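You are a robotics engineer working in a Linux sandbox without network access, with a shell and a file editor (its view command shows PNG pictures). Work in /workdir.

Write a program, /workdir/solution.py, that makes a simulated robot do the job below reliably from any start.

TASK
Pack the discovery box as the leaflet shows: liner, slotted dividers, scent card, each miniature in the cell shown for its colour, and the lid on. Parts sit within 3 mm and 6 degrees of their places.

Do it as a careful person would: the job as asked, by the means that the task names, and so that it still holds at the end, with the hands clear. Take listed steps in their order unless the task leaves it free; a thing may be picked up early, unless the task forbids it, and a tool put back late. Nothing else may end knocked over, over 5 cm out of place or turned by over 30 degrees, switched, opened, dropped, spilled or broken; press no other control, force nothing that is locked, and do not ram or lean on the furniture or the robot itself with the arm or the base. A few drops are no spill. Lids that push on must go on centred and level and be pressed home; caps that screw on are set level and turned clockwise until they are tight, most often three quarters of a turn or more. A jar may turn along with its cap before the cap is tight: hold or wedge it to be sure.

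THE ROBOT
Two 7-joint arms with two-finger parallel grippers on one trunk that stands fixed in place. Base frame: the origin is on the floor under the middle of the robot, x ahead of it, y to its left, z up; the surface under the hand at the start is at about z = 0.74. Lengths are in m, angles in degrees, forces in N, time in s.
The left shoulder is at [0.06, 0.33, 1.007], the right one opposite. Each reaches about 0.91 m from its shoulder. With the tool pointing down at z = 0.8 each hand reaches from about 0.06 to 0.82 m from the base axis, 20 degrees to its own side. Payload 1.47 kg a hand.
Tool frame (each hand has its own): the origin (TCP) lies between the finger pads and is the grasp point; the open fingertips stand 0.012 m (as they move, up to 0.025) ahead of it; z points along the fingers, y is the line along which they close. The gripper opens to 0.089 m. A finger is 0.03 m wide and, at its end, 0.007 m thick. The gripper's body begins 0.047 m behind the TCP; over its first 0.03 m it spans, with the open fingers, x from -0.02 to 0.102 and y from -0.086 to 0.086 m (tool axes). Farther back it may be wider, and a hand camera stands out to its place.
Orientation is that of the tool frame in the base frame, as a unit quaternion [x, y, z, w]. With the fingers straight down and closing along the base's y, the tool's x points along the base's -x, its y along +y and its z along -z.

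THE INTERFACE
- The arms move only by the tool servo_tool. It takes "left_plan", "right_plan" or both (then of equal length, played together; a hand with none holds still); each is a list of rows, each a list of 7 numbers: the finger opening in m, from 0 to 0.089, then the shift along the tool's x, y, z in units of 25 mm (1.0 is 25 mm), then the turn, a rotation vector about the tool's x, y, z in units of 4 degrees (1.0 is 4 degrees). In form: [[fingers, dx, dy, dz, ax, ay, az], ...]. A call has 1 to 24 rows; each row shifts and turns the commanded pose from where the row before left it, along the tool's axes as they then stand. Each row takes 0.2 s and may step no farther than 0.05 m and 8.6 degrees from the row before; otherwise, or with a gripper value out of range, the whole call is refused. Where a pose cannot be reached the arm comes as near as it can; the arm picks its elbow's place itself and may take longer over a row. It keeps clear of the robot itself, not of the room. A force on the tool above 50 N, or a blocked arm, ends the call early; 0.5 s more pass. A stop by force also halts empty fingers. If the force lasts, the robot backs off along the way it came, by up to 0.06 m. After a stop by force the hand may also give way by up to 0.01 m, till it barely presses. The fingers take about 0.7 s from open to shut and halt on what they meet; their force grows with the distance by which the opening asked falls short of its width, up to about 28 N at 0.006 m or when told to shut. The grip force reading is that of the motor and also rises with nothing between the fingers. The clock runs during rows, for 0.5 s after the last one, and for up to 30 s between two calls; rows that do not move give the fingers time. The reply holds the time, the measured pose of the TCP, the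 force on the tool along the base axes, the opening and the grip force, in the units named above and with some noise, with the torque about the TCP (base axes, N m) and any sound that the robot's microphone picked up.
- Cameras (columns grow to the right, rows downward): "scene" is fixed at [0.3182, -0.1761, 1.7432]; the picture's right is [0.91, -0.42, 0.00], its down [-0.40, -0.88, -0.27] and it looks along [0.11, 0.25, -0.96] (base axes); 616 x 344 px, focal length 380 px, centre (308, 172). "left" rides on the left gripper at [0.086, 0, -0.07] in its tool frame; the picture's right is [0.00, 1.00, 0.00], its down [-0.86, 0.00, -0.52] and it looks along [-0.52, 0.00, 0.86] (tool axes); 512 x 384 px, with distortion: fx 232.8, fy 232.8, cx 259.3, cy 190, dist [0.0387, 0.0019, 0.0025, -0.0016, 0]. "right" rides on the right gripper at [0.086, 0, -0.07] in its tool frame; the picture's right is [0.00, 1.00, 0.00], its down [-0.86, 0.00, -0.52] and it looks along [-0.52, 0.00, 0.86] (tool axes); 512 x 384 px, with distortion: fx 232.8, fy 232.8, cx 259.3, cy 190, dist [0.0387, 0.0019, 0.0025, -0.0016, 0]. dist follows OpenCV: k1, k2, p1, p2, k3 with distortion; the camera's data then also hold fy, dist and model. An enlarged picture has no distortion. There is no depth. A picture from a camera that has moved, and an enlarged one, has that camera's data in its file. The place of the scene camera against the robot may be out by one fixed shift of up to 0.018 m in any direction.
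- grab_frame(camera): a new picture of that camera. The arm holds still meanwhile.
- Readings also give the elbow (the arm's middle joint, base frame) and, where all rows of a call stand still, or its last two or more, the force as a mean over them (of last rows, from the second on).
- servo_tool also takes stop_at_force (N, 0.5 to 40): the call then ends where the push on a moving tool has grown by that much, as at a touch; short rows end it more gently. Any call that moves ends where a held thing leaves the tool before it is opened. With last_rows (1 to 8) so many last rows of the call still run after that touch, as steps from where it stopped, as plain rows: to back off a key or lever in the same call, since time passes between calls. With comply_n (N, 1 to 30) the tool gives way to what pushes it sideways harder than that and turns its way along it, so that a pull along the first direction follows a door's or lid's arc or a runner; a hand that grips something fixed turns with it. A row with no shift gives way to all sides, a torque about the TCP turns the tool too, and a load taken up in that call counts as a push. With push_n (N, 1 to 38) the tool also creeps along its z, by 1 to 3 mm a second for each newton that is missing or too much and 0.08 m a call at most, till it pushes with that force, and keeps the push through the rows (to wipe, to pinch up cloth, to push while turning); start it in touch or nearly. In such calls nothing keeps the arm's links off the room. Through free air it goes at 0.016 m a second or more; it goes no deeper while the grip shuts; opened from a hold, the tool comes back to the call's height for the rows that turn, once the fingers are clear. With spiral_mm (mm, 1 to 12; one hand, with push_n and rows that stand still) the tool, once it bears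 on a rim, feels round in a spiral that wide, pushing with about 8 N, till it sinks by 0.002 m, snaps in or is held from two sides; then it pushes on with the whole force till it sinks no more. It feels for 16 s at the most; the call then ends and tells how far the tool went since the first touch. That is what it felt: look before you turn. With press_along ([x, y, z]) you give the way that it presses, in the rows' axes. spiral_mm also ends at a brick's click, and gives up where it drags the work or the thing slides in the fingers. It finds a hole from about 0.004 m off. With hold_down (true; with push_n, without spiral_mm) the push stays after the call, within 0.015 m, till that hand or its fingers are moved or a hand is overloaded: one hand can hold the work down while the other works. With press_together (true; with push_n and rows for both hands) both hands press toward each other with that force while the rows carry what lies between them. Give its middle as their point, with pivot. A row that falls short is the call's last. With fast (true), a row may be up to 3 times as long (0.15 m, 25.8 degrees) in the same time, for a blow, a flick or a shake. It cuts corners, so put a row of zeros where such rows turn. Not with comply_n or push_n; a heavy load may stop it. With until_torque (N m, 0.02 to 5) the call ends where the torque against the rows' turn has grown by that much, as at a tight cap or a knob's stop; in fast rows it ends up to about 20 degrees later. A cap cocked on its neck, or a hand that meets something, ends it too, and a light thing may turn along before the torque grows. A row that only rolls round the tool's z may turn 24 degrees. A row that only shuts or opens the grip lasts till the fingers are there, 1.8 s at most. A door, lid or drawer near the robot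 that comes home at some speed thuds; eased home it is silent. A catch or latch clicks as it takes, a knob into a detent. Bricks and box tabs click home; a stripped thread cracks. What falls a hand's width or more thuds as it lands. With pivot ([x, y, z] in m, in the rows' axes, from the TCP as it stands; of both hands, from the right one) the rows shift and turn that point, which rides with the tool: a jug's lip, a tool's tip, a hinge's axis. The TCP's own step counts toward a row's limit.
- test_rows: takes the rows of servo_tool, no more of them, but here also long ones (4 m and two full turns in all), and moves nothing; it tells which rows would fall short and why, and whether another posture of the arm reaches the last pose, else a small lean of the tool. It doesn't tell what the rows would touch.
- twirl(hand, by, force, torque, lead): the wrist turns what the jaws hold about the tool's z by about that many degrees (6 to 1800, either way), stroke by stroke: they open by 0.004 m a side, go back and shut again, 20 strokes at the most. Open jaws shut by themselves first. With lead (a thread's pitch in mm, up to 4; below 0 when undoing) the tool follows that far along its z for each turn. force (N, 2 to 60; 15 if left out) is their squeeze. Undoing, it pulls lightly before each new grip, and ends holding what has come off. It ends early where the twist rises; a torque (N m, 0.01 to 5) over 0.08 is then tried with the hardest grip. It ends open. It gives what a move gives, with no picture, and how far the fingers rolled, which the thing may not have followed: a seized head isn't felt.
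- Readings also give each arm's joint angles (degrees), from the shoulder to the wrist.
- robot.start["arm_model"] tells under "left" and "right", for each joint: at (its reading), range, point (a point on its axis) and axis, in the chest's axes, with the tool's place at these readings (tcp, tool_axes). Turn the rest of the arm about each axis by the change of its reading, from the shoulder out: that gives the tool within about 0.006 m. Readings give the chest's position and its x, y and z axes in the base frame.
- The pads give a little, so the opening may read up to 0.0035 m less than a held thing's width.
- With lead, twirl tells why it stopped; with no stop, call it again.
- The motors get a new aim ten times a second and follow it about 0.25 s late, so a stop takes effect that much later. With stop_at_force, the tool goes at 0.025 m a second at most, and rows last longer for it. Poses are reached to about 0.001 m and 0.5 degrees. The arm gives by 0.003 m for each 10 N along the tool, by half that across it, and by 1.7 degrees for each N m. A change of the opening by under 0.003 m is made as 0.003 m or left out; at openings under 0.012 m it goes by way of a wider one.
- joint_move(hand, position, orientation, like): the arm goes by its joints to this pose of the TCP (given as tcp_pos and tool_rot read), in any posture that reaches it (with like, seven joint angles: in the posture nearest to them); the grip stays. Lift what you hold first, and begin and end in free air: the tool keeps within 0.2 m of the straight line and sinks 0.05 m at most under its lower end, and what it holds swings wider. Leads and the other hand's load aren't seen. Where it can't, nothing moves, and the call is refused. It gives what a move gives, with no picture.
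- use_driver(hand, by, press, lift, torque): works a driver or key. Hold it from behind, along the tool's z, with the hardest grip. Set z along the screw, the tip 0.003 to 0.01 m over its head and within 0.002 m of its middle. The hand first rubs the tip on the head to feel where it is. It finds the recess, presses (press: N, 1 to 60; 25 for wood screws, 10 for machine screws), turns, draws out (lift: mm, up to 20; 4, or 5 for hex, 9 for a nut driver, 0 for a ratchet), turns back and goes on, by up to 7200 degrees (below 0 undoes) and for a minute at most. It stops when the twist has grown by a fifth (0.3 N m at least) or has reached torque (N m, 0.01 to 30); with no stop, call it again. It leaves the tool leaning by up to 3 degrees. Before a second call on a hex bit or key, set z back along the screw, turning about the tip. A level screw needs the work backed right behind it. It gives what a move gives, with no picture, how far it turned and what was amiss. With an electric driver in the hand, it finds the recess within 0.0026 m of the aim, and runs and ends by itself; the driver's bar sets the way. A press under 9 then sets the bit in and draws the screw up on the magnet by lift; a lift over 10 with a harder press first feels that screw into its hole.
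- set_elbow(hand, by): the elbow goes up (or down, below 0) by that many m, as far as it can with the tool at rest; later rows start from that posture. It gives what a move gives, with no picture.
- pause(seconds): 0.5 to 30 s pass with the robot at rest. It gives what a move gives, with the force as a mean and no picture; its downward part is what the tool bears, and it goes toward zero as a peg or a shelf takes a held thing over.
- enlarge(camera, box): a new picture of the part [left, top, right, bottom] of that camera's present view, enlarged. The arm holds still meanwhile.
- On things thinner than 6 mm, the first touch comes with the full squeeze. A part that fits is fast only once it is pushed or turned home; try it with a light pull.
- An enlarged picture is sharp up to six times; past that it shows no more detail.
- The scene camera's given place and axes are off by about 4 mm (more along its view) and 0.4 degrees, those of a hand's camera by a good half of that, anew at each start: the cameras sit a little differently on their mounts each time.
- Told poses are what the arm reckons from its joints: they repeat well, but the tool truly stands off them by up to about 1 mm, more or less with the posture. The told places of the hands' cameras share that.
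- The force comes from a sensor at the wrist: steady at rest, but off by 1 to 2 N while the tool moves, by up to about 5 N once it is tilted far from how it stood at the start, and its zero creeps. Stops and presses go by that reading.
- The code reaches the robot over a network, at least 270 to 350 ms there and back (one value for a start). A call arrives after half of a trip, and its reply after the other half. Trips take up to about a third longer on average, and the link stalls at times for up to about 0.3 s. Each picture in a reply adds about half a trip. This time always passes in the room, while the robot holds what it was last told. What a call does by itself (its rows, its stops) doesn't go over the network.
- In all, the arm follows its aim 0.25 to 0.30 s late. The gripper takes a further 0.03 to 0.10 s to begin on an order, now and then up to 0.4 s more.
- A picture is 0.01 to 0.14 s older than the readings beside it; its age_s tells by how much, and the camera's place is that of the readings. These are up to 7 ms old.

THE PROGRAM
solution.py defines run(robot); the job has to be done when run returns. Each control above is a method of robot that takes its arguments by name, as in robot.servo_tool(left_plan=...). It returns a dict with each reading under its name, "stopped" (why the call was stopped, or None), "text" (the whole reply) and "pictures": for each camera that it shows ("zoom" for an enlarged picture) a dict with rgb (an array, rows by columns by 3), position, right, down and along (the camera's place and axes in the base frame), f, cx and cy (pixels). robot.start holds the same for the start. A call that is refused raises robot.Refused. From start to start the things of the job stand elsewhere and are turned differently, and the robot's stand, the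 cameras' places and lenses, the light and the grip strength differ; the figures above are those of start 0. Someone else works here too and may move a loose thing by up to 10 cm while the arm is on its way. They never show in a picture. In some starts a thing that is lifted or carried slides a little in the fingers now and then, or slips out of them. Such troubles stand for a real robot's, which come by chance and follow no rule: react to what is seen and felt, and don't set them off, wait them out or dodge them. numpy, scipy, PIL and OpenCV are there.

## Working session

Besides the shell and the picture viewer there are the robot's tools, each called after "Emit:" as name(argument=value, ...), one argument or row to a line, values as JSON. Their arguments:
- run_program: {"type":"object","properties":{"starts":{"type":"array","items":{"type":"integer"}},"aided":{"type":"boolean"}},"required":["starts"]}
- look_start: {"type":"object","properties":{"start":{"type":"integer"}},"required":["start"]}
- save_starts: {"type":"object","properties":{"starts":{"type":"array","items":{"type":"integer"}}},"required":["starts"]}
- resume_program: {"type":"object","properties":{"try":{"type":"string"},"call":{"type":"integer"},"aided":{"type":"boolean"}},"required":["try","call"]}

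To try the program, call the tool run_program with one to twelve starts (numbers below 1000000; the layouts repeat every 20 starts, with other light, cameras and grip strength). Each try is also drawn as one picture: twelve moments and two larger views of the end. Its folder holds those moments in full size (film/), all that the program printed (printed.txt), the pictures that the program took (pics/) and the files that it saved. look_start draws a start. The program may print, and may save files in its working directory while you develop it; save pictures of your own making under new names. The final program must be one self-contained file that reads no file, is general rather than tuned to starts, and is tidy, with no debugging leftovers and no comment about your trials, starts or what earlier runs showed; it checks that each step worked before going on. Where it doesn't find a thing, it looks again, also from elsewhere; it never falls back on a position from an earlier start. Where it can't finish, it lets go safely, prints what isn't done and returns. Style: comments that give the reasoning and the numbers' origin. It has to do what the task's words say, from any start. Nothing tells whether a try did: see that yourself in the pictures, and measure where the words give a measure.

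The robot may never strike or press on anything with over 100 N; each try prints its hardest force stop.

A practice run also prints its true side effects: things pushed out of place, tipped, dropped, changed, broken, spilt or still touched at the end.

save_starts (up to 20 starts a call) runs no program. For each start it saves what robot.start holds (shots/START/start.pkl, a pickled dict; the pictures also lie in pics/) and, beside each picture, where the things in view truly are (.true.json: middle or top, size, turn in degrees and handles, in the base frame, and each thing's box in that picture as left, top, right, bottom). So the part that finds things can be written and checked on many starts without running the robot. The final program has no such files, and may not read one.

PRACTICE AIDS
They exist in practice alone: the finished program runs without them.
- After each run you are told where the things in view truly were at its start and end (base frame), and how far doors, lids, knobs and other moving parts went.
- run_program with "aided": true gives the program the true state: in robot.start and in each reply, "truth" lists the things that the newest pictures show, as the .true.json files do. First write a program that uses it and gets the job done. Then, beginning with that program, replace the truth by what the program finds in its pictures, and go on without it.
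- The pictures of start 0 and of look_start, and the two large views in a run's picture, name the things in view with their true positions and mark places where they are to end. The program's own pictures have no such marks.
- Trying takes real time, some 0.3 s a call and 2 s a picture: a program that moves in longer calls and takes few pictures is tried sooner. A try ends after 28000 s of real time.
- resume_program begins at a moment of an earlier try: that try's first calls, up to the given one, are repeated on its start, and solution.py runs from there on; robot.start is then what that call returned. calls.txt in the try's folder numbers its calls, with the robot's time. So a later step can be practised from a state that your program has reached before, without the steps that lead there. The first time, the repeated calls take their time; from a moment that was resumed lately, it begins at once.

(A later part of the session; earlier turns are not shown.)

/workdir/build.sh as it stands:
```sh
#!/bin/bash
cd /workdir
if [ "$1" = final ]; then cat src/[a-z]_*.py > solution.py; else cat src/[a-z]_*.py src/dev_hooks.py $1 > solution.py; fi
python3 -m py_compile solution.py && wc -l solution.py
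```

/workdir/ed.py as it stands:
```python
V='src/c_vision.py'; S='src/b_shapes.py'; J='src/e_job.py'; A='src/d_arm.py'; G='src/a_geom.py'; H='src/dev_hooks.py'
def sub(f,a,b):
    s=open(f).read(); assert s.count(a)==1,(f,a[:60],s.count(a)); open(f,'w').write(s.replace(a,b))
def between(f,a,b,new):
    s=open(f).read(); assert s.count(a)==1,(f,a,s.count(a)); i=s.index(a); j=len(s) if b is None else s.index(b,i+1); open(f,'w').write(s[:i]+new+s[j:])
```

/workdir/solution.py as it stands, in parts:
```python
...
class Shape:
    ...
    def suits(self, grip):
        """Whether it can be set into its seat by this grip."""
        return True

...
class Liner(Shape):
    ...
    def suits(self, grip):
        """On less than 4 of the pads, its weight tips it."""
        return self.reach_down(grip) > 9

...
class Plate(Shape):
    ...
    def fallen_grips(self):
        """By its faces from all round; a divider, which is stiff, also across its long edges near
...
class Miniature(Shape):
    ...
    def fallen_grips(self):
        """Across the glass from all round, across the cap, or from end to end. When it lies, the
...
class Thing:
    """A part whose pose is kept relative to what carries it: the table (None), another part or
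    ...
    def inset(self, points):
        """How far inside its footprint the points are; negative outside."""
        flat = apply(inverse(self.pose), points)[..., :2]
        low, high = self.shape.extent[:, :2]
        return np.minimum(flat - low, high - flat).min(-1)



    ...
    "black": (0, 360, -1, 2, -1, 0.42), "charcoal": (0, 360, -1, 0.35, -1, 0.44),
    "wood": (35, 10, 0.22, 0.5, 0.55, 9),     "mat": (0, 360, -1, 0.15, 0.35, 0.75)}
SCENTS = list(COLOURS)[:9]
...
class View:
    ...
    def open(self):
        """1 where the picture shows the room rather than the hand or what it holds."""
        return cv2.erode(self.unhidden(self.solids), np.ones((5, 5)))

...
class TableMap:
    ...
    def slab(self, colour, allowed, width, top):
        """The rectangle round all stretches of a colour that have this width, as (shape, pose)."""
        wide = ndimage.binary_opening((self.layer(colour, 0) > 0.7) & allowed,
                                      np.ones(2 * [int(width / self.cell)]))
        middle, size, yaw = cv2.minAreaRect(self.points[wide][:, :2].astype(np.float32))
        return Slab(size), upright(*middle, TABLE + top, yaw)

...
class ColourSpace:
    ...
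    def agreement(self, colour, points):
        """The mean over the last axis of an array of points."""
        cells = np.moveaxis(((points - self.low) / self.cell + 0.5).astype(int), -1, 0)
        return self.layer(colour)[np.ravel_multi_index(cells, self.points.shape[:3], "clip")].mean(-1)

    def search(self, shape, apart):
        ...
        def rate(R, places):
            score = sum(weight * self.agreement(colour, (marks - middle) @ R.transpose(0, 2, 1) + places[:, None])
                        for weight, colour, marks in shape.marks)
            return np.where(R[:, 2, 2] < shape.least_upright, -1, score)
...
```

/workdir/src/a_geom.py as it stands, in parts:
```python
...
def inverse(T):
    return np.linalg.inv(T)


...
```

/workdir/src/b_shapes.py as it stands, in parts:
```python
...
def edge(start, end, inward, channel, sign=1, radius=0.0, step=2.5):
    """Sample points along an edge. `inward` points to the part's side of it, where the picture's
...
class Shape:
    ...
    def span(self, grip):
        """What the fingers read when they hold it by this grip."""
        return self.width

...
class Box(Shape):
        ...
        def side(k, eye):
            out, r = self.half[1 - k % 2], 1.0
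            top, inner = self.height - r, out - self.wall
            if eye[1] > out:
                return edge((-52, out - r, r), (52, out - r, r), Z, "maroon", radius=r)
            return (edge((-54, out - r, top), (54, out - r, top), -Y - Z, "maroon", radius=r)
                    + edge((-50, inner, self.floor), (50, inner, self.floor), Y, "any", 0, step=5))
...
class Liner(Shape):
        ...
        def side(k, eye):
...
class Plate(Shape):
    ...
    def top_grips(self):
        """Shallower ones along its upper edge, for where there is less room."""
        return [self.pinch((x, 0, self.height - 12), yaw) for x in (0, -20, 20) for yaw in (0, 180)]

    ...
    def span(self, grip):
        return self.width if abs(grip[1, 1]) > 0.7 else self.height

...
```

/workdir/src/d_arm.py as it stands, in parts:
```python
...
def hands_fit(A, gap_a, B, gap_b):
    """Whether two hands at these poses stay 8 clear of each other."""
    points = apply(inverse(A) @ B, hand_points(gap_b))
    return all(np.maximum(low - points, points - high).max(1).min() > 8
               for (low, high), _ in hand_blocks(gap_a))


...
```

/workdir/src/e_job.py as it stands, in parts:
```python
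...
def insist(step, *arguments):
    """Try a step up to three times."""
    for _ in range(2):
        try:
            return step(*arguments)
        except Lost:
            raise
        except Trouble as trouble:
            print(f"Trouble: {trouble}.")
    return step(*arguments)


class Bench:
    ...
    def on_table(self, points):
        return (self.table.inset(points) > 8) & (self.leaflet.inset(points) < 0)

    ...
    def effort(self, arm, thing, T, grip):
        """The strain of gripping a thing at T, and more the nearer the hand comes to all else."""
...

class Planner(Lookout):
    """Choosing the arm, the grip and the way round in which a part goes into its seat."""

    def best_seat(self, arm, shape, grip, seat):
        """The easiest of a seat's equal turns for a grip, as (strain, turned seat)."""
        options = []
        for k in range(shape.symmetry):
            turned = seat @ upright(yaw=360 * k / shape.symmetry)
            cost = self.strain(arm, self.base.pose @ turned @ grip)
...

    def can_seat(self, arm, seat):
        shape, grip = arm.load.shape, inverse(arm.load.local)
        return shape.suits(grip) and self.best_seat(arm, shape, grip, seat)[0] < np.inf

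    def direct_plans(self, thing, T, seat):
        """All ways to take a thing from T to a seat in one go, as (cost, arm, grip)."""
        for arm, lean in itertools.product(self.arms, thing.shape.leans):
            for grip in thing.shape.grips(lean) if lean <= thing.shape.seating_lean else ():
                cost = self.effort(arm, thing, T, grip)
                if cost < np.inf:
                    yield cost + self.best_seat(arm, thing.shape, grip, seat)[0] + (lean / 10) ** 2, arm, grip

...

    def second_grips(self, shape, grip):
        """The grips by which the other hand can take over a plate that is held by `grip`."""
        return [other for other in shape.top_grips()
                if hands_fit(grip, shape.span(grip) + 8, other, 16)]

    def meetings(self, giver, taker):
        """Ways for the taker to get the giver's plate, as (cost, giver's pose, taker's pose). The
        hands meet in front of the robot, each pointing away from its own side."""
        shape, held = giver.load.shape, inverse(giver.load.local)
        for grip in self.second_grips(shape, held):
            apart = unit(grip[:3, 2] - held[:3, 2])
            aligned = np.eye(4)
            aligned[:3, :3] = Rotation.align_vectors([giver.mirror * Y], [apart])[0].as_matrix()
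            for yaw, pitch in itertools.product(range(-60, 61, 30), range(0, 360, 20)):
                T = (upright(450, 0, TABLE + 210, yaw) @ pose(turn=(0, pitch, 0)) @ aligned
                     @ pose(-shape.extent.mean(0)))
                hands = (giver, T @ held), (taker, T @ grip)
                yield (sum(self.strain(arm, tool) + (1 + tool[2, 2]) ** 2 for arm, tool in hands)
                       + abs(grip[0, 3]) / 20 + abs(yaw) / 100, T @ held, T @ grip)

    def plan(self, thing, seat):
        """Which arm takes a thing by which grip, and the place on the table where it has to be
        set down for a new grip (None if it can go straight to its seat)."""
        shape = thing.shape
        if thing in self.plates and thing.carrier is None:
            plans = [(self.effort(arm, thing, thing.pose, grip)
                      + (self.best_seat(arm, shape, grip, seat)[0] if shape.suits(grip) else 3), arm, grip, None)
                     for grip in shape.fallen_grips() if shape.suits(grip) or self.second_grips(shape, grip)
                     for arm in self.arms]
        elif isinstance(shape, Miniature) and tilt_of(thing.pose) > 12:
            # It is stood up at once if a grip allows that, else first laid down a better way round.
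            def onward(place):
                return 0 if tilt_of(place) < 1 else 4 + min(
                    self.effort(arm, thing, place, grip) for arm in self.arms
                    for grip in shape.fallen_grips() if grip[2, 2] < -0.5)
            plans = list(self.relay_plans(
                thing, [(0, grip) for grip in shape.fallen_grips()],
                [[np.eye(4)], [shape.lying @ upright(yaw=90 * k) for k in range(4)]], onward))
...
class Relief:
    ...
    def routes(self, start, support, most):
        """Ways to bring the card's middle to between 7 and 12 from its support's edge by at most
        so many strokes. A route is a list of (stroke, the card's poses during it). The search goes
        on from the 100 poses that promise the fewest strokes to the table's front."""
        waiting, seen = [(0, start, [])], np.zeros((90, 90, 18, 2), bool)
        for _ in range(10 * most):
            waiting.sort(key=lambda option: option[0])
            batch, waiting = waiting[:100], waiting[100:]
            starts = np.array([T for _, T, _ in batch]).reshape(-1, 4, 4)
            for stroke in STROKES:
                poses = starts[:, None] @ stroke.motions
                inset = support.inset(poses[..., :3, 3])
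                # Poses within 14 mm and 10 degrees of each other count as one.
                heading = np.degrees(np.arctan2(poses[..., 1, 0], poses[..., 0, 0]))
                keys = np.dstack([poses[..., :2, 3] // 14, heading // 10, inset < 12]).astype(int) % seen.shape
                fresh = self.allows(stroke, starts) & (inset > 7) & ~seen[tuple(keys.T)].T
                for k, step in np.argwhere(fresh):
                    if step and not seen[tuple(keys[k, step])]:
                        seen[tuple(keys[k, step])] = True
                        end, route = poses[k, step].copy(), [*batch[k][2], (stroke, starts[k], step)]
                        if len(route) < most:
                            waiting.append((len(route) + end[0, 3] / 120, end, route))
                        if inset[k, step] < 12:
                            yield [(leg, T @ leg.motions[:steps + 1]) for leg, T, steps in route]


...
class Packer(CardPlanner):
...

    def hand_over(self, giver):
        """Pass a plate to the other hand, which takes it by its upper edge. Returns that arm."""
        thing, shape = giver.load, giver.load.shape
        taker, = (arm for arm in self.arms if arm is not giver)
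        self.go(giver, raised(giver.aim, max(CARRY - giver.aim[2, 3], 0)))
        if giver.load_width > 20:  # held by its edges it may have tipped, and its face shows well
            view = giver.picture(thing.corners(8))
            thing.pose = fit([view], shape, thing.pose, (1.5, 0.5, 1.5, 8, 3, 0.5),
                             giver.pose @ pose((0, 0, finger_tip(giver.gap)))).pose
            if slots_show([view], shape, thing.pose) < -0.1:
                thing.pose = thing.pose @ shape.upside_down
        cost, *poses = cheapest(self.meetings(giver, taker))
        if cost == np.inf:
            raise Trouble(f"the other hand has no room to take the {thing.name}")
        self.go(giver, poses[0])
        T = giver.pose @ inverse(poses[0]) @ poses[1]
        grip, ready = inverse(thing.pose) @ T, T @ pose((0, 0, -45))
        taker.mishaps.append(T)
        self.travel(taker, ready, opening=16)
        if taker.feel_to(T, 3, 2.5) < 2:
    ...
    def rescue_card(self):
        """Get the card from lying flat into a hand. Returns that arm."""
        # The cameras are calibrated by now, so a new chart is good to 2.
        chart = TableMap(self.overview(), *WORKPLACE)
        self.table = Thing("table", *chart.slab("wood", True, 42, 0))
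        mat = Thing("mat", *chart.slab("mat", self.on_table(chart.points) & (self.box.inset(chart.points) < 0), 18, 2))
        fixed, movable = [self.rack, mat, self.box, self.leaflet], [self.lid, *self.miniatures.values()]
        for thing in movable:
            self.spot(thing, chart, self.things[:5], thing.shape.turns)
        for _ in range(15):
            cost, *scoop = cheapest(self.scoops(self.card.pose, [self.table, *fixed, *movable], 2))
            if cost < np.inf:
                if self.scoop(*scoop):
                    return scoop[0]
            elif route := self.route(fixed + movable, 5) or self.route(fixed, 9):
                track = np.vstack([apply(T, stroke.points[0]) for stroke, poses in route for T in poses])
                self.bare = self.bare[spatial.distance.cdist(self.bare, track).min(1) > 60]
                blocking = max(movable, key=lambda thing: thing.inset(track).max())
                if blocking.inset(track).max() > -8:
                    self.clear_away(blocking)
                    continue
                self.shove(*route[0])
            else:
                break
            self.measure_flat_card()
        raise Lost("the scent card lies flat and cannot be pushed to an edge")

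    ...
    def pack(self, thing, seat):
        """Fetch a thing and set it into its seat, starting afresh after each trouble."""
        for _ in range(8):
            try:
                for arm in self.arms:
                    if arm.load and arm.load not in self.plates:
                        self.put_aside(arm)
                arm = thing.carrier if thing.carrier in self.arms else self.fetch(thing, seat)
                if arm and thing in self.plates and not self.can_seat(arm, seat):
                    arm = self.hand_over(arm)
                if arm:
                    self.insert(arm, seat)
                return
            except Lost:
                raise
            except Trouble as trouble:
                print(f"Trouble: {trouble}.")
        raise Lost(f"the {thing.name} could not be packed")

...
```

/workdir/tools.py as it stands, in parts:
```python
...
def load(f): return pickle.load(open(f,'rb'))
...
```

```bash
cd /workdir && python3 - <<'E'
from ed import *
import re
sub(V,'''            score = sum(weight * self.agreement(colour, (marks - middle) @ R.transpose(0, 2, 1) + places[:, None])
                        for weight, colour, marks in shape.marks)''','''            score = sum(weight * self.agreement(colour, (marks - middle) @ R.swapaxes(1, 2) + places[:, None])
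                        for weight, colour, marks in shape.marks)''')
sub(J,'''            plans = [(self.effort(arm, thing, thing.pose, grip)
                      + (self.best_seat(arm, shape, grip, seat)[0] if shape.suits(grip) else 3), arm, grip, None)
                     for grip in shape.fallen_grips() if shape.suits(grip) or self.second_grips(shape, grip)
                     for arm in self.arms]
''','''            # A grip that does not do for the seat costs a hand-over.
            plans = [(self.effort(arm, thing, thing.pose, grip)
                      + (min(self.best_seat(arm, shape, grip, seat)[0], 3) if shape.suits(grip) else 3),
                      arm, grip, None)
                     for grip in shape.fallen_grips() if shape.suits(grip) or self.second_grips(shape, grip)
                     for arm in self.arms]
''')
sub(J,'''                keys = np.dstack([poses[..., :2, 3] // 14, heading // 10, inset < 12]).astype(int) % seen.shape
''','''                keys = np.dstack([poses[..., :2, 3] // 14, heading // 10, inset < 12]).astype(int)
                keys %= seen.shape
''')
sub(J,'''        mat = Thing("mat", *chart.slab("mat", self.on_table(chart.points) & (self.box.inset(chart.points) < 0), 18, 2))
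''','''        beside_box = self.on_table(chart.points) & (self.box.inset(chart.points) < 0)
        mat = Thing("mat", *chart.slab("mat", beside_box, 18, 2))
''')
sub(V,'0.55, 9),     "mat"','0.55, 9), "mat"')
for f in (G,S,V,A,J):
    s=open(f).read().strip('\n')
    s=re.sub(r'\n{4,}','\n\n\n',s)
    open(f,'w').write(s+('\n' if f==J else '\n\n\n'))
s=open(G).read()
open(G,'w').write('''"""Pack the discovery box: liner, dividers, scent card, nine miniatures and lid.

The hands' cameras chart the table, read the cells' colours off the leaflet and are calibrated on
one of the parts. Then each part in turn is measured from close by, picked up, measured again in
the fingers together with its seat, and felt down into that seat. A part that has been moved or
has fallen is sought anew, and taken up in whatever attitude it is found.
"""
'''+s)
E
grep -n "min(self.best_seat" src/e_job.py; ./build.sh; grep -n -B3 "^# -----" solution.py | head -50; awk 'length>110' src/[a-e]_*.py
```

```text
502:                      + (min(self.best_seat(arm, shape, grip, seat)[0], 3) if shape.suits(grip) else 3),
2556 solution.py
32-    """Trying again will not help."""
33-
34-
35:# ---------------------------------------------------------------- poses (4 x 4 matrices)
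--
123-    return out
124-
125-
126:# ---------------------------------------------------------------- the parts of the kit
--
605-        return np.minimum(flat - low, high - flat).min(-1)
606-
607-
608:# ---------------------------------------------------------------- pictures and outline fitting
--
1121-    return total
1122-
1123-
1124:# ---------------------------------------------------------------- the arms
--
1366-        return View(picture, self.mount_error, self.solids(), self.wood)
1367-
1368-
1369:# ---------------------------------------------------------------- the bench: what is where
--
1902-            + [9 + np.linalg.norm(thing.pose[:3, 3] - arm.shoulder)]))
1903-
1904-
1905:# ---------------------------------------------------------------- a card that has fallen flat
--
2051-        return route
2052-
2053-
2054:# ---------------------------------------------------------------- the job
```

```bash
cd /workdir && python3 - <<'E'
from ed import *
sub(J,'''                      + (min(self.best_seat(arm, shape, grip, seat)[0], 3) if shape.suits(grip) else 3),
                      arm, grip, None)
                     for grip in shape.fallen_grips() if shape.suits(grip) or self.second_grips(shape, grip)
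                     for arm in self.arms]
''','''                      + (self.best_seat(arm, shape, grip, seat)[0] if shape.suits(grip) else 3),
                      arm, grip, None)
                     for grip in shape.fallen_grips() if shape.suits(grip) or leaves_top_free(shape, grip)
                     for arm in self.arms]
''')
between(J,'    def can_seat','    def direct_plans','')
between(J,'    def second_grips','            apart = unit','''    def meetings(self, giver, taker, seat):
        """Ways for the taker to get the giver's plate, as (cost, giver's pose, taker's pose). The
        hands meet in front of the robot, each pointing away from its own side. A hand that does
        not reach the seat only holds the plate for the other one to take it anew."""
        shape, held = giver.load.shape, inverse(giver.load.local)
        grips = ([grip for grip in shape.top_grips() if self.best_seat(taker, shape, grip, seat)[0] < np.inf]
                 or [grip for grip in shape.fallen_grips()
                     if shape.span(grip) == shape.width and leaves_top_free(shape, grip)])
        for grip in grips:
            if not hands_fit(held, shape.span(held) + 8, grip, 16):
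                continue
''')
sub(J,'''class Planner(Lookout):''','''def leaves_top_free(plate, grip):
    """Whether the other hand can get at the upper edge of a plate that is held by this grip."""
    return any(hands_fit(grip, plate.span(grip) + 8, other, 16) for other in plate.top_grips())


class Planner(Lookout):''')
sub(J,'''    def hand_over(self, giver):
        """Pass a plate to the other hand, which takes it by its upper edge. Returns that arm."""''','''    def hand_over(self, giver, seat):
        """Pass a plate to the other hand for a better grip. Returns that arm."""''')
sub(J,"self.meetings(giver, taker)","self.meetings(giver, taker, seat)")
sub(J,'''                if arm and thing in self.plates and not self.can_seat(arm, seat):
                    arm = self.hand_over(arm)
''','''                for _ in range(2):
                    if arm and thing in self.plates and not thing.shape.suits(inverse(thing.local)):
                        arm = self.hand_over(arm, seat)
''')
E
./build.sh; grep -n "second_grips\|can_seat" src/*.py
```

```text
2559 solution.py
```

Emit:
run_program(
  starts=[815,900,901,902,903,904,906,907,910,911,912,917],
)

```text
start 815: the program ran to its end; ended at 1052 s after 417 calls; force stops 0; side effects: none; picture: runs/045_start815/film.png
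truly, at the start (base frame, m): discovery box middle [0.534, -0.142, 0.757], turned 158.0 degrees; grooved liner middle [0.692, 0.238, 0.76], turned 95.0 degrees; black divider middle [0.369, 0.231, 0.77], turned -96.0 degrees; yellow divider middle [0.429, 0.225, 0.77], turned -96.0 degrees; black divider middle [0.399, 0.228, 0.77], turned -96.0 degrees; yellow divider middle [0.459, 0.221, 0.77], turned -96.0 degrees; scent card middle [0.488, 0.218, 0.773], turned -96.0 degrees; red miniature middle [0.485, 0.035, 0.77], turned 132.0 degrees; orange miniature middle [0.567, -0.474, 0.768], turned 99.0 degrees; yellow miniature middle [0.574, -0.292, 0.768], turned 63.0 degrees; green miniature middle [0.543, -0.409, 0.768], turned 82.0 degrees; teal miniature middle [0.332, -0.06, 0.768], turned 117.0 degrees; blue miniature middle [0.356, -0.134, 0.768], turned -27.0 degrees; purple miniature middle [0.468, -0.321, 0.768], turned 76.0 degrees; pink miniature middle [0.385, 0.087, 0.768], turned 169.0 degrees; white miniature middle [0.744, -0.352, 0.768], turned 144.0 degrees
truly, at the end (base frame, m): discovery box middle [0.535, -0.142, 0.757], turned 158.0 degrees; grooved liner middle [0.536, -0.142, 0.766], turned -22.0 degrees; black divider middle [0.541, -0.13, 0.764], turned -22.0 degrees; yellow divider middle [0.55, -0.151, 0.764], turned -112.0 degrees; black divider middle [0.529, -0.16, 0.764], turned -22.0 degrees; yellow divider middle [0.519, -0.139, 0.764], turned -112.0 degrees; scent card middle [0.556, -0.093, 0.775], turned -22.0 degrees; red miniature middle [0.516, -0.102, 0.774], turned 157.0 degrees; orange miniature middle [0.547, -0.114, 0.774], turned 158.0 degrees; yellow miniature middle [0.577, -0.126, 0.774], turned 157.0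 degrees; green miniature middle [0.505, -0.133, 0.774], turned 158.0 degrees; teal miniature middle [0.534, -0.144, 0.774], turned 68.0 degrees; blue miniature middle [0.565, -0.157, 0.774], turned -111.0 degrees; purple miniature middle [0.492, -0.163, 0.774], turned 68.0 degrees; pink miniature middle [0.522, -0.176, 0.774], turned 69.0 degrees; white miniature middle [0.553, -0.187, 0.774], turned -112.0 degrees
The box is packed and closed.

start 900: the program ran to its end; ended at 1142 s after 455 calls; force stops 0; side effects: none; picture: runs/045_start900/film.png
truly, at the start (base frame, m): discovery box middle [0.648, 0.092, 0.757], turned -172.0 degrees; grooved liner middle [0.612, 0.28, 0.76], turned -10.0 degrees; black divider middle [0.362, 0.309, 0.77], turned -104.0 degrees; yellow divider middle [0.421, 0.294, 0.77], turned -104.0 degrees; black divider middle [0.392, 0.302, 0.77], turned -104.0 degrees; yellow divider middle [0.45, 0.287, 0.77], turned -104.0 degrees; scent card middle [0.479, 0.28, 0.773], turned -104.0 degrees; red miniature middle [0.516, 0.017, 0.77], turned 99.0 degrees; orange miniature middle [0.541, -0.157, 0.768], turned -18.0 degrees; yellow miniature middle [0.485, -0.199, 0.768], turned -111.0 degrees; green miniature middle [0.592, -0.338, 0.768], turned 66.0 degrees; teal miniature middle [0.721, -0.145, 0.768], turned 131.0 degrees; blue miniature middle [0.534, -0.073, 0.768], turned -143.0 degrees; purple miniature middle [0.48, -0.317, 0.768], turned -172.0 degrees; pink miniature middle [0.531, 0.112, 0.77], turned 87.0 degrees; white miniature middle [0.431, -0.247, 0.768], turned 133.0 degrees
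truly, at the end (base frame, m): discovery box middle [0.649, 0.092, 0.757], turned -171.0 degrees; grooved liner middle [0.65, 0.092, 0.766], turned 9.0 degrees; black divider middle [0.648, 0.106, 0.764], turned -171.0 degrees; black divider middle [0.653, 0.073, 0.764], turned -171.0 degrees; yellow divider middle [0.635, 0.087, 0.764], turned 99.0 degrees; scent card middle [0.643, 0.145, 0.775], turned -171.0 degrees; red miniature middle [0.614, 0.117, 0.775], turned 9.0 degrees; orange miniature middle [0.646, 0.122, 0.774], turned -81.0 degrees; green miniature middle [0.619, 0.085, 0.775], turned 99.0 degrees; teal miniature middle [0.651, 0.09, 0.774], turned 99.0 degrees; purple miniature middle [0.624, 0.052, 0.775], turned -171.0 degrees; pink miniature middle [0.657, 0.057, 0.774], turned 98.0 degrees; ribboned lid middle [0.652, 0.092, 0.801], turned -171.0 degrees; tube connector middle [0.37, 0.493, 0.746], turned 0.0 degrees; divider rack middle [0.423, 0.294, 0.751], turned -104.0 degrees; marine feed bottle middle [0.575, 0.505, 0.795], turned -90.0 degrees
Trouble: the fingers missed the green miniature.
The white miniature is not as it was; looking for it.
The box is packed and closed.

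start 901: the program ran to its end; ended at 1070 s after 419 calls; force stops 0; side effects: none; picture: runs/045_start901/film.png
truly, at the start (base frame, m): discovery box middle [0.516, 0.072, 0.757], turned 101.0 degrees; grooved liner middle [0.543, 0.333, 0.76], turned 63.0 degrees; black divider middle [0.257, 0.246, 0.77], turned -65.0 degrees; yellow divider middle [0.312, 0.271, 0.77], turned -65.0 degrees; black divider middle [0.284, 0.258, 0.77], turned -65.0 degrees; yellow divider middle [0.339, 0.283, 0.77], turned -65.0 degrees; scent card middle [0.366, 0.296, 0.773], turned -65.0 degrees; red miniature middle [0.562, -0.103, 0.768], turned 88.0 degrees; orange miniature middle [0.504, -0.285, 0.768], turned 114.0 degrees; yellow miniature middle [0.385, 0.057, 0.77], turned 172.0 degrees; green miniature middle [0.673, -0.271, 0.768], turned -170.0 degrees; teal miniature middle [0.451, 0.184, 0.768], turned -36.0 degrees; blue miniature middle [0.275, -0.308, 0.768], turned 76.0 degrees; purple miniature middle [0.563, -0.04, 0.769], turned -28.0 degrees; pink miniature middle [0.47, -0.217, 0.768], turned -32.0 degrees; white miniature middle [0.347, -0.288, 0.768], turned -36.0 degrees
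truly, at the end (base frame, m): discovery box middle [0.517, 0.071, 0.757], turned 102.0 degrees; grooved liner middle [0.517, 0.07, 0.766], turned 102.0 degrees; black divider middle [0.503, 0.068, 0.764], turned -78.0 degrees; yellow divider middle [0.516, 0.087, 0.764], turned 12.0 degrees; black divider middle [0.535, 0.074, 0.764], turned -78.0 degrees; yellow divider middle [0.523, 0.055, 0.764], turned 12.0 degrees; scent card middle [0.464, 0.06, 0.775], turned -78.0 degrees; red miniature middle [0.495, 0.032, 0.774], turned 101.0 degrees; orange miniature middle [0.487, 0.065, 0.774], turned 101.0 degrees; yellow miniature middle [0.481, 0.097, 0.774], turned -167.0 degrees; green miniature middle [0.526, 0.039, 0.774], turned -168.0 degrees; teal miniature middle [0.52, 0.071, 0.774], turned 11.0 degrees; purple miniature middle [0.558, 0.046, 0.774], turned -78.0 degrees; ribboned lid middle [0.518, 0.071, 0.801], turned 102.0 degrees; marine feed bottle middle [0.475, 0.505, 0.795], turned -90.0 degrees; tube connector middle [0.344, 0.497, 0.746], turned 0.0 degrees
Trouble: the fingers missed the teal miniature.
The box is packed and closed.

start 902: the program ran to its end; ended at 1201 s after 448 calls; force stops 0; side effects: none; picture: runs/045_start902/film.png
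truly, at the start (base frame, m): discovery box middle [0.672, 0.069, 0.757], turned -47.0 degrees; grooved liner middle [0.681, 0.294, 0.76], turned 178.0 degrees; black divider middle [0.387, 0.3, 0.77], turned -94.0 degrees; yellow divider middle [0.447, 0.297, 0.77], turned -94.0 degrees; black divider middle [0.417, 0.298, 0.77], turned -94.0 degrees; yellow divider middle [0.477, 0.295, 0.77], turned -94.0 degrees; scent card middle [0.507, 0.293, 0.773], turned -94.0 degrees; red miniature middle [0.881, -0.165, 0.768], turned -71.0 degrees; orange miniature middle [0.403, -0.234, 0.768], turned -30.0 degrees; yellow miniature middle [0.462, -0.003, 0.768], turned -49.0 degrees; green miniature middle [0.678, -0.338, 0.768], turned 115.0 degrees; teal miniature middle [0.456, -0.142, 0.768], turned -1.0 degrees; blue miniature middle [0.576, -0.359, 0.768], turned 50.0 degrees; purple miniature middle [0.648, -0.136, 0.768], turned -104.0 degrees; pink miniature middle [0.403, -0.122, 0.768], turned -165.0 degrees; white miniature middle [0.562, -0.265, 0.768], turned -18.0 degrees
truly, at the end (base frame, m): discovery box middle [0.672, 0.069, 0.757], turned -47.0 degrees; grooved liner middle [0.673, 0.069, 0.766], turned 133.0 degrees; black divider middle [0.663, 0.06, 0.764], turned -47.0 degrees; yellow divider middle [0.664, 0.083, 0.764], turned 44.0 degrees; black divider middle [0.687, 0.083, 0.764], turned -47.0 degrees; yellow divider middle [0.687, 0.059, 0.764], turned 43.0 degrees; scent card middle [0.633, 0.036, 0.775], turned -47.0 degrees; red miniature middle [0.675, 0.025, 0.774], turned 44.0 degrees; yellow miniature middle [0.629, 0.072, 0.774], turned 44.0 degrees; green miniature middle [0.698, 0.048, 0.774], turned 133.0 degrees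; teal miniature middle [0.675, 0.072, 0.774], turned 45.0 degrees; blue miniature middle [0.652, 0.096, 0.774], turned 133.0 degrees; purple miniature middle [0.722, 0.069, 0.774], turned -135.0 degrees; pink miniature middle [0.699, 0.094, 0.774], turned 134.0 degrees; white miniature middle [0.676, 0.118, 0.774], turned -46.0 degrees; ribboned lid middle [0.674, 0.069, 0.801], turned -47.0 degrees
The box is packed and closed.

start 903: the program ran to its end; ended at 1004 s after 411 calls; force stops 0; side effects: none; picture: runs/045_start903/film.png
truly, at the start (base frame, m): discovery box middle [0.572, -0.037, 0.757], turned 138.0 degrees; grooved liner middle [0.668, 0.187, 0.76], turned -140.0 degrees; black divider middle [0.402, 0.175, 0.77], turned -109.0 degrees; yellow divider middle [0.459, 0.156, 0.77], turned -109.0 degrees; black divider middle [0.43, 0.165, 0.77], turned -109.0 degrees; yellow divider middle [0.487, 0.146, 0.77], turned -109.0 degrees; scent card middle [0.516, 0.136, 0.773], turned -109.0 degrees; red miniature middle [0.422, -0.176, 0.768], turned -175.0 degrees; orange miniature middle [0.731, -0.235, 0.768], turned -120.0 degrees; yellow miniature middle [0.628, -0.172, 0.768], turned 116.0 degrees; green miniature middle [0.725, -0.141, 0.768], turned -12.0 degrees; teal miniature middle [0.496, -0.179, 0.768], turned 16.0 degrees; blue miniature middle [0.717, -0.043, 0.768], turned 46.0 degrees; purple miniature middle [0.451, 0.003, 0.768], turned -41.0 degrees; pink miniature middle [0.624, -0.391, 0.768], turned 115.0 degrees; white miniature middle [0.498, -0.424, 0.768], turned 65.0 degrees
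truly, at the end (base frame, m): discovery box middle [0.572, -0.037, 0.757], turned 138.0 degrees; grooved liner middle [0.571, -0.038, 0.766], turned -42.0 degrees; black divider middle [0.58, -0.027, 0.764], turned -42.0 degrees; yellow divider middle [0.581, -0.051, 0.764], turned 47.0 degrees; black divider middle [0.558, -0.052, 0.764], turned -43.0 degrees; yellow divider middle [0.557, -0.028, 0.764], turned 47.0 degrees; scent card middle [0.607, 0.001, 0.775], turned -43.0 degrees; orange miniature middle [0.592, -0.016, 0.774], turned -43.0 degrees; yellow miniature middle [0.616, -0.038, 0.774], turned 137.0 degrees; green miniature middle [0.546, -0.017, 0.774], turned 48.0 degrees; teal miniature middle [0.569, -0.04, 0.774], turned 48.0 degrees; blue miniature middle [0.593, -0.062, 0.774], turned 46.0 degrees; purple miniature middle [0.522, -0.043, 0.774], turned -42.0 degrees; pink miniature middle [0.546, -0.065, 0.774], turned 137.0 degrees; white miniature middle [0.571, -0.087, 0.774], turned 138.0 degrees; ribboned lid middle [0.571, -0.037, 0.801], turned -42.0 degrees
The box is packed and closed.

start 904: the program ran to its end; ended at 1091 s after 415 calls; force stops 0; side effects: none; picture: runs/045_start904/film.png
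truly, at the start (base frame, m): discovery box middle [0.539, 0.045, 0.757], turned 169.0 degrees; grooved liner middle [0.651, 0.252, 0.76], turned 175.0 degrees; black divider middle [0.397, 0.238, 0.77], turned -77.0 degrees; yellow divider middle [0.455, 0.252, 0.77], turned -77.0 degrees; black divider middle [0.426, 0.245, 0.77], turned -77.0 degrees; yellow divider middle [0.484, 0.259, 0.77], turned -77.0 degrees; scent card middle [0.514, 0.265, 0.773], turned -77.0 degrees; red miniature middle [0.663, -0.308, 0.768], turned -174.0 degrees; orange miniature middle [0.441, -0.105, 0.769], turned -42.0 degrees; yellow miniature middle [0.37, -0.087, 0.768], turned -114.0 degrees; green miniature middle [0.474, -0.213, 0.768], turned -113.0 degrees; teal miniature middle [0.585, -0.365, 0.768], turned -100.0 degrees; blue miniature middle [0.827, -0.319, 0.768], turned 74.0 degrees; purple miniature middle [0.364, 0.042, 0.768], turned -35.0 degrees; pink miniature middle [0.623, -0.169, 0.768], turned 41.0 degrees; white miniature middle [0.533, -0.19, 0.768], turned -148.0 degrees
truly, at the end (base frame, m): discovery box middle [0.539, 0.045, 0.757], turned 169.0 degrees; grooved liner middle [0.539, 0.045, 0.766], turned -11.0 degrees; black divider middle [0.542, 0.059, 0.764], turned -11.0 degrees; yellow divider middle [0.555, 0.039, 0.764], turned -101.0 degrees; black divider middle [0.536, 0.026, 0.764], turned -11.0 degrees; yellow divider middle [0.523, 0.045, 0.764], turned -101.0 degrees; orange miniature middle [0.545, 0.075, 0.774], turned -11.0 degrees; yellow miniature middle [0.577, 0.068, 0.774], turned -11.0 degrees; ribboned lid middle [0.54, 0.045, 0.801], turned -11.0 degrees; tube connector middle [0.444, 0.447, 0.746], turned 0.0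 degrees; tube connector middle [0.481, 0.459, 0.746], turned 0.0 degrees; divider rack middle [0.457, 0.252, 0.751], turned -76.0 degrees; marine feed bottle middle [0.575, 0.455, 0.795], turned -90.0 degrees; violet feed bottle middle [0.575, 0.535, 0.795], turned -90.0 degrees
The box is packed and closed.

start 906: the program ran to its end; ended at 1029 s after 408 calls; force stops 0; side effects: none; picture: runs/045_start906/film.png
truly, at the start (base frame, m): discovery box middle [0.594, 0.088, 0.757], turned 90.0 degrees; grooved liner middle [0.636, 0.358, 0.76], turned -3.0 degrees; black divider middle [0.394, 0.328, 0.77], turned -81.0 degrees; yellow divider middle [0.454, 0.338, 0.77], turned -81.0 degrees; black divider middle [0.424, 0.333, 0.77], turned -81.0 degrees; yellow divider middle [0.483, 0.342, 0.77], turned -81.0 degrees; scent card middle [0.513, 0.347, 0.773], turned -81.0 degrees; red miniature middle [0.677, -0.201, 0.768], turned -3.0 degrees; orange miniature middle [0.769, -0.263, 0.768], turned -139.0 degrees; yellow miniature middle [0.654, -0.07, 0.768], turned 9.0 degrees; green miniature middle [0.601, -0.106, 0.768], turned -23.0 degrees; teal miniature middle [0.885, -0.141, 0.768], turned -30.0 degrees; blue miniature middle [0.406, 0.095, 0.768], turned -27.0 degrees; purple miniature middle [0.585, -0.263, 0.768], turned 150.0 degrees; pink miniature middle [0.414, 0.188, 0.768], turned 159.0 degrees; white miniature middle [0.42, 0.01, 0.768], turned -176.0 degrees
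truly, at the end (base frame, m): discovery box middle [0.595, 0.087, 0.757], turned 91.0 degrees; grooved liner middle [0.595, 0.087, 0.766], turned 91.0 degrees; black divider middle [0.582, 0.086, 0.764], turned -89.0 degrees; pink miniature middle [0.632, 0.087, 0.774], turned -178.0 degrees; ribboned lid middle [0.596, 0.086, 0.801], turned -89.0 degrees; divider rack middle [0.452, 0.337, 0.751], turned -81.0 degrees; marine feed bottle middle [0.625, 0.555, 0.795], turned -90.0 degrees
The box is packed and closed.

start 907: the program ran to its end; ended at 1145 s after 435 calls; force stops 0; side effects: none; picture: runs/045_start907/film.png
truly, at the start (base frame, m): discovery box middle [0.411, 0.072, 0.756], turned -112.0 degrees; grooved liner middle [0.579, 0.312, 0.76], turned -75.0 degrees; black divider middle [0.329, 0.281, 0.77], turned -91.0 degrees; yellow divider middle [0.389, 0.279, 0.77], turned -91.0 degrees; black divider middle [0.359, 0.28, 0.77], turned -91.0 degrees; yellow divider middle [0.419, 0.279, 0.77], turned -91.0 degrees; scent card middle [0.449, 0.278, 0.773], turned -91.0 degrees; red miniature middle [0.525, 0.088, 0.77], turned -179.0 degrees; orange miniature middle [0.598, 0.152, 0.77], turned 122.0 degrees; yellow miniature middle [0.688, 0.167, 0.768], turned -38.0 degrees; green miniature middle [0.747, -0.194, 0.768], turned 79.0 degrees; teal miniature middle [0.426, -0.275, 0.768], turned -50.0 degrees; blue miniature middle [0.392, -0.21, 0.768], turned -149.0 degrees; purple miniature middle [0.541, 0.166, 0.77], turned -24.0 degrees; pink miniature middle [0.628, -0.014, 0.769], turned 21.0 degrees; white miniature middle [0.696, 0.09, 0.768], turned 6.0 degrees
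truly, at the end (base frame, m): discovery box middle [0.412, 0.073, 0.756], turned -112.0 degrees; grooved liner middle [0.411, 0.074, 0.765], turned -112.0 degrees; black divider middle [0.424, 0.069, 0.763], turned -112.0 degrees; yellow divider middle [0.403, 0.06, 0.763], turned -22.0 degrees; black divider middle [0.393, 0.081, 0.763], turned -112.0 degrees; yellow divider middle [0.414, 0.09, 0.763], turned -22.0 degrees; scent card middle [0.46, 0.056, 0.775], turned -111.0 degrees; red miniature middle [0.451, 0.093, 0.774], turned 161.0 degrees; orange miniature middle [0.439, 0.062, 0.774], turned 159.0 degrees; yellow miniature middle [0.426, 0.032, 0.773], turned -22.0 degrees; green miniature middle [0.42, 0.106, 0.773], turned 157.0 degrees; teal miniature middle [0.408, 0.075, 0.773], turned -22.0 degrees; blue miniature middle [0.396, 0.045, 0.773], turned -113.0 degrees; white miniature middle [0.365, 0.057, 0.772], turned 68.0 degrees; ribboned lid middle [0.411, 0.075, 0.8], turned 68.0 degrees; divider rack middle [0.387, 0.279, 0.751], turned -91.0 degrees
The pink miniature is not as it was; looking for it.
The white miniature is not as it was; looking for it.
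The box is packed and closed.

start 910: the program ran to its end; ended at 3451 s after 1587 calls; force stops 0; side effects: none; picture: runs/045_start910/film.png
truly, at the start (base frame, m): discovery box middle [0.512, -0.085, 0.757], turned 175.0 degrees; grooved liner middle [0.647, 0.151, 0.76], turned -83.0 degrees; black divider middle [0.408, 0.115, 0.77], turned -76.0 degrees; yellow divider middle [0.467, 0.129, 0.77], turned -76.0 degrees; black divider middle [0.437, 0.122, 0.77], turned -76.0 degrees; yellow divider middle [0.496, 0.136, 0.77], turned -76.0 degrees; scent card middle [0.525, 0.143, 0.773], turned -76.0 degrees; red miniature middle [0.671, -0.259, 0.768], turned -121.0 degrees; orange miniature middle [0.826, -0.417, 0.768], turned -124.0 degrees; yellow miniature middle [0.659, -0.035, 0.77], turned -72.0 degrees; green miniature middle [0.417, -0.219, 0.768], turned 129.0 degrees; teal miniature middle [0.495, -0.219, 0.768], turned 113.0 degrees; blue miniature middle [0.77, -0.14, 0.768], turned -170.0 degrees; purple miniature middle [0.643, -0.489, 0.768], turned 138.0 degrees; pink miniature middle [0.709, -0.151, 0.769], turned -108.0 degrees; white miniature middle [0.774, -0.333, 0.768], turned 170.0 degrees
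truly, at the end (base frame, m): discovery box middle [0.501, -0.089, 0.757], turned 168.0 degrees; grooved liner middle [0.501, -0.088, 0.766], turned 168.0 degrees; black divider middle [0.498, -0.101, 0.764], turned -12.0 degrees; yellow divider middle [0.486, -0.082, 0.763], turned -102.0 degrees; black divider middle [0.505, -0.069, 0.764], turned -12.0 degrees; yellow divider middle [0.518, -0.088, 0.764], turned -102.0 degrees; scent card middle [0.488, -0.14, 0.775], turned -12.0 degrees; red miniature middle [0.527, -0.125, 0.775], turned -12.0 degrees; orange miniature middle [0.494, -0.118, 0.774], turned -12.0 degrees; yellow miniature middle [0.462, -0.11, 0.773], turned -13.0 degrees; green miniature middle [0.534, -0.092, 0.775], turned 78.0 degrees; teal miniature middle [0.501, -0.085, 0.774], turned -102.0 degrees; blue miniature middle [0.469, -0.079, 0.773], turned 168.0 degrees; purple miniature middle [0.542, -0.059, 0.775], turned 168.0 degrees; pink miniature middle [0.482, -0.211, 0.768], turned -60.0 degrees; white miniature middle [0.774, -0.333, 0.768], turned 170.0 degrees
Trouble: the liner does not go in.
Trouble: the liner does not go in.
Trouble: the liner does not go in.
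Trouble: the left hand did not arrive (4 mm short).
Trouble: the liner does not go in.
Trouble: the liner does not go in.
Trouble: the teal miniature slipped out of the fingers.
Trouble: the right hand did not arrive (5 mm short).
Trouble: the right hand did not arrive (5 mm short).
Trouble: the right hand did not arrive (5 mm short).
Trouble: the right hand did not arrive (5 mm short).
Trouble: the right hand did not arrive (5 mm short).
Trouble: the right hand did not arrive (5 mm short).
Trouble: the pink miniature does not go in.
Trouble: the pink miniature does not go in.
Not done: the pink miniature could not be packed. Not packed: pink miniature, white miniature, lid.

start 911: the program ran to its end; ended at 1296 s after 492 calls; force stops 0; side effects: none; picture: runs/045_start911/film.png
truly, at the start (base frame, m): discovery box middle [0.386, -0.079, 0.757], turned 76.0 degrees; grooved liner middle [0.507, 0.123, 0.76], turned 178.0 degrees; black divider middle [0.257, 0.112, 0.77], turned -69.0 degrees; yellow divider middle [0.312, 0.134, 0.77], turned -69.0 degrees; black divider middle [0.284, 0.123, 0.77], turned -69.0 degrees; yellow divider middle [0.34, 0.145, 0.77], turned -69.0 degrees; scent card middle [0.368, 0.156, 0.773], turned -69.0 degrees; red miniature middle [0.376, -0.523, 0.768], turned 24.0 degrees; orange miniature middle [0.575, -0.304, 0.768], turned -168.0 degrees; yellow miniature middle [0.445, -0.406, 0.768], turned 2.0 degrees; green miniature middle [0.287, -0.218, 0.768], turned -111.0 degrees; teal miniature middle [0.226, -0.168, 0.768], turned 21.0 degrees; blue miniature middle [0.51, -0.256, 0.768], turned -106.0 degrees; purple miniature middle [0.271, -0.277, 0.768], turned -164.0 degrees;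 pink miniature middle [0.577, -0.38, 0.768], turned 15.0 degrees; white miniature middle [0.383, -0.26, 0.768], turned 133.0 degrees
truly, at the end (base frame, m): discovery box middle [0.385, -0.078, 0.757], turned 75.0 degrees; grooved liner middle [0.386, -0.079, 0.766], turned 75.0 degrees; yellow divider middle [0.393, -0.064, 0.764], turned -15.0 degrees; black divider middle [0.404, -0.084, 0.764], turned -105.0 degrees; yellow divider middle [0.384, -0.096, 0.764], turned -15.0 degrees; scent card middle [0.335, -0.065, 0.775], turned -105.0 degrees; orange miniature middle [0.356, -0.071, 0.774], turned -105.0 degrees; yellow miniature middle [0.365, -0.04, 0.774], turned -15.0 degrees; green miniature middle [0.381, -0.111, 0.774], turned -105.0 degrees; blue miniature middle [0.397, -0.048, 0.774], turned -16.0 degrees; pink miniature middle [0.421, -0.089, 0.774], turned 165.0 degrees; white miniature middle [0.428, -0.056, 0.774], turned 164.0 degrees; ribboned lid middle [0.386, -0.079, 0.801], turned -105.0 degrees; violet feed bottle middle [0.475, 0.435, 0.795], turned -90.0 degrees; marine feed bottle middle [0.475, 0.355, 0.795], turned -90.0 degrees; tube connector middle [0.307, 0.365, 0.746], turned 0.0 degrees
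Trouble: the liner does not show in its place.
Trouble: the fingers missed the liner.
The white miniature is not as it was; looking for it.
The box is packed and closed.

start 912: the program ran to its end; ended at 1336 s after 503 calls; force stops 0; side effects: none; picture: runs/045_start912/film.png
truly, at the start (base frame, m): discovery box middle [0.631, 0.295, 0.755], turned -56.0 degrees; grooved liner middle [0.383, 0.04, 0.761], turned 117.0 degrees; black divider middle [0.375, 0.32, 0.77], turned -112.0 degrees; yellow divider middle [0.431, 0.297, 0.77], turned -112.0 degrees; black divider middle [0.403, 0.309, 0.77], turned -112.0 degrees; yellow divider middle [0.459, 0.286, 0.77], turned -112.0 degrees; scent card middle [0.487, 0.275, 0.773], turned -112.0 degrees; red miniature middle [0.413, -0.334, 0.768], turned 95.0 degrees; orange miniature middle [0.681, -0.127, 0.768], turned -3.0 degrees; yellow miniature middle [0.581, -0.219, 0.768], turned 70.0 degrees; green miniature middle [0.773, -0.186, 0.768], turned 41.0 degrees; teal miniature middle [0.433, -0.274, 0.768], turned -92.0 degrees; blue miniature middle [0.586, -0.157, 0.768], turned -68.0 degrees; purple miniature middle [0.684, -0.026, 0.768], turned 130.0 degrees; pink miniature middle [0.689, -0.338, 0.768], turned -45.0 degrees; white miniature middle [0.633, -0.26, 0.768], turned 0.0 degrees
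truly, at the end (base frame, m): discovery box middle [0.632, 0.296, 0.755], turned -57.0 degrees; grooved liner middle [0.632, 0.297, 0.764], turned 123.0 degrees; black divider middle [0.62, 0.29, 0.762], turned -57.0 degrees; yellow divider middle [0.625, 0.313, 0.762], turned -147.0 degrees; black divider middle [0.648, 0.308, 0.762], turned 123.0 degrees; yellow divider middle [0.643, 0.285, 0.762], turned -147.0 degrees; scent card middle [0.587, 0.268, 0.773], turned 123.0 degrees; red miniature middle [0.624, 0.253, 0.772], turned -148.0 degrees; orange miniature middle [0.606, 0.28, 0.772], turned 34.0 degrees; blue miniature middle [0.617, 0.328, 0.772], turned 33.0 degrees; ribboned lid middle [0.632, 0.297, 0.799], turned -57.0 degrees; tube connector middle [0.37, 0.493, 0.746], turned 0.0 degrees; divider rack middle [0.426, 0.299, 0.751], turned -114.0 degrees; tube connector middle [0.407, 0.515, 0.746], turned 0.0 degrees; tube connector middle [0.444, 0.497, 0.746], turned 0.0 degrees; marine feed bottle middle [0.575, 0.505, 0.795], turned -90.0 degrees
The box is packed and closed.

start 917: the program ran to its end; ended at 1120 s after 441 calls; force stops 0; side effects: none; picture: runs/045_start917/film.png
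truly, at the start (base frame, m): discovery box middle [0.522, 0.139, 0.757], turned 9.0 degrees; grooved liner middle [0.593, 0.313, 0.76], turned 173.0 degrees; black divider middle [0.378, 0.328, 0.77], turned -86.0 degrees; yellow divider middle [0.438, 0.331, 0.77], turned -86.0 degrees; black divider middle [0.408, 0.329, 0.77], turned -86.0 degrees; yellow divider middle [0.467, 0.333, 0.77], turned -86.0 degrees; scent card middle [0.497, 0.335, 0.773], turned -86.0 degrees; red miniature middle [0.627, -0.197, 0.768], turned 153.0 degrees; orange miniature middle [0.701, 0.14, 0.768], turned -78.0 degrees; yellow miniature middle [0.365, 0.171, 0.768], turned -40.0 degrees; green miniature middle [0.594, -0.037, 0.77], turned -74.0 degrees; teal miniature middle [0.586, -0.325, 0.768], turned 91.0 degrees; blue miniature middle [0.415, -0.261, 0.768], turned 77.0 degrees; purple miniature middle [0.406, -0.316, 0.768], turned 103.0 degrees; pink miniature middle [0.674, -0.063, 0.768], turned -3.0 degrees; white miniature middle [0.531, -0.305, 0.768], turned -130.0 degrees
truly, at the end (base frame, m): discovery box middle [0.522, 0.14, 0.757], turned 9.0 degrees; grooved liner middle [0.521, 0.141, 0.766], turned 9.0 degrees; black divider middle [0.519, 0.155, 0.764], turned 9.0 degrees; yellow divider middle [0.538, 0.141, 0.764], turned -81.0 degrees; black divider middle [0.524, 0.122, 0.764], turned 9.0 degrees; yellow divider middle [0.505, 0.135, 0.764], turned -81.0 degrees; scent card middle [0.513, 0.194, 0.775], turned 9.0 degrees; red miniature middle [0.484, 0.166, 0.774], turned -82.0 degrees; orange miniature middle [0.517, 0.171, 0.774], turned -82.0 degrees; yellow miniature middle [0.549, 0.177, 0.774], turned -81.0 degrees; green miniature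 middle [0.489, 0.133, 0.774], turned 12.0 degrees; ribboned lid middle [0.521, 0.142, 0.801], turned -171.0 degrees; tube connector middle [0.37, 0.493, 0.746], turned 0.0 degrees; divider rack middle [0.437, 0.331, 0.751], turned -87.0 degrees; tube connector middle [0.481, 0.509, 0.746], turned 0.0 degrees; marine feed bottle middle [0.575, 0.505, 0.795], turned -90.0 degrees
Trouble: the teal miniature slipped out of the fingers.
The box is packed and closed.
```

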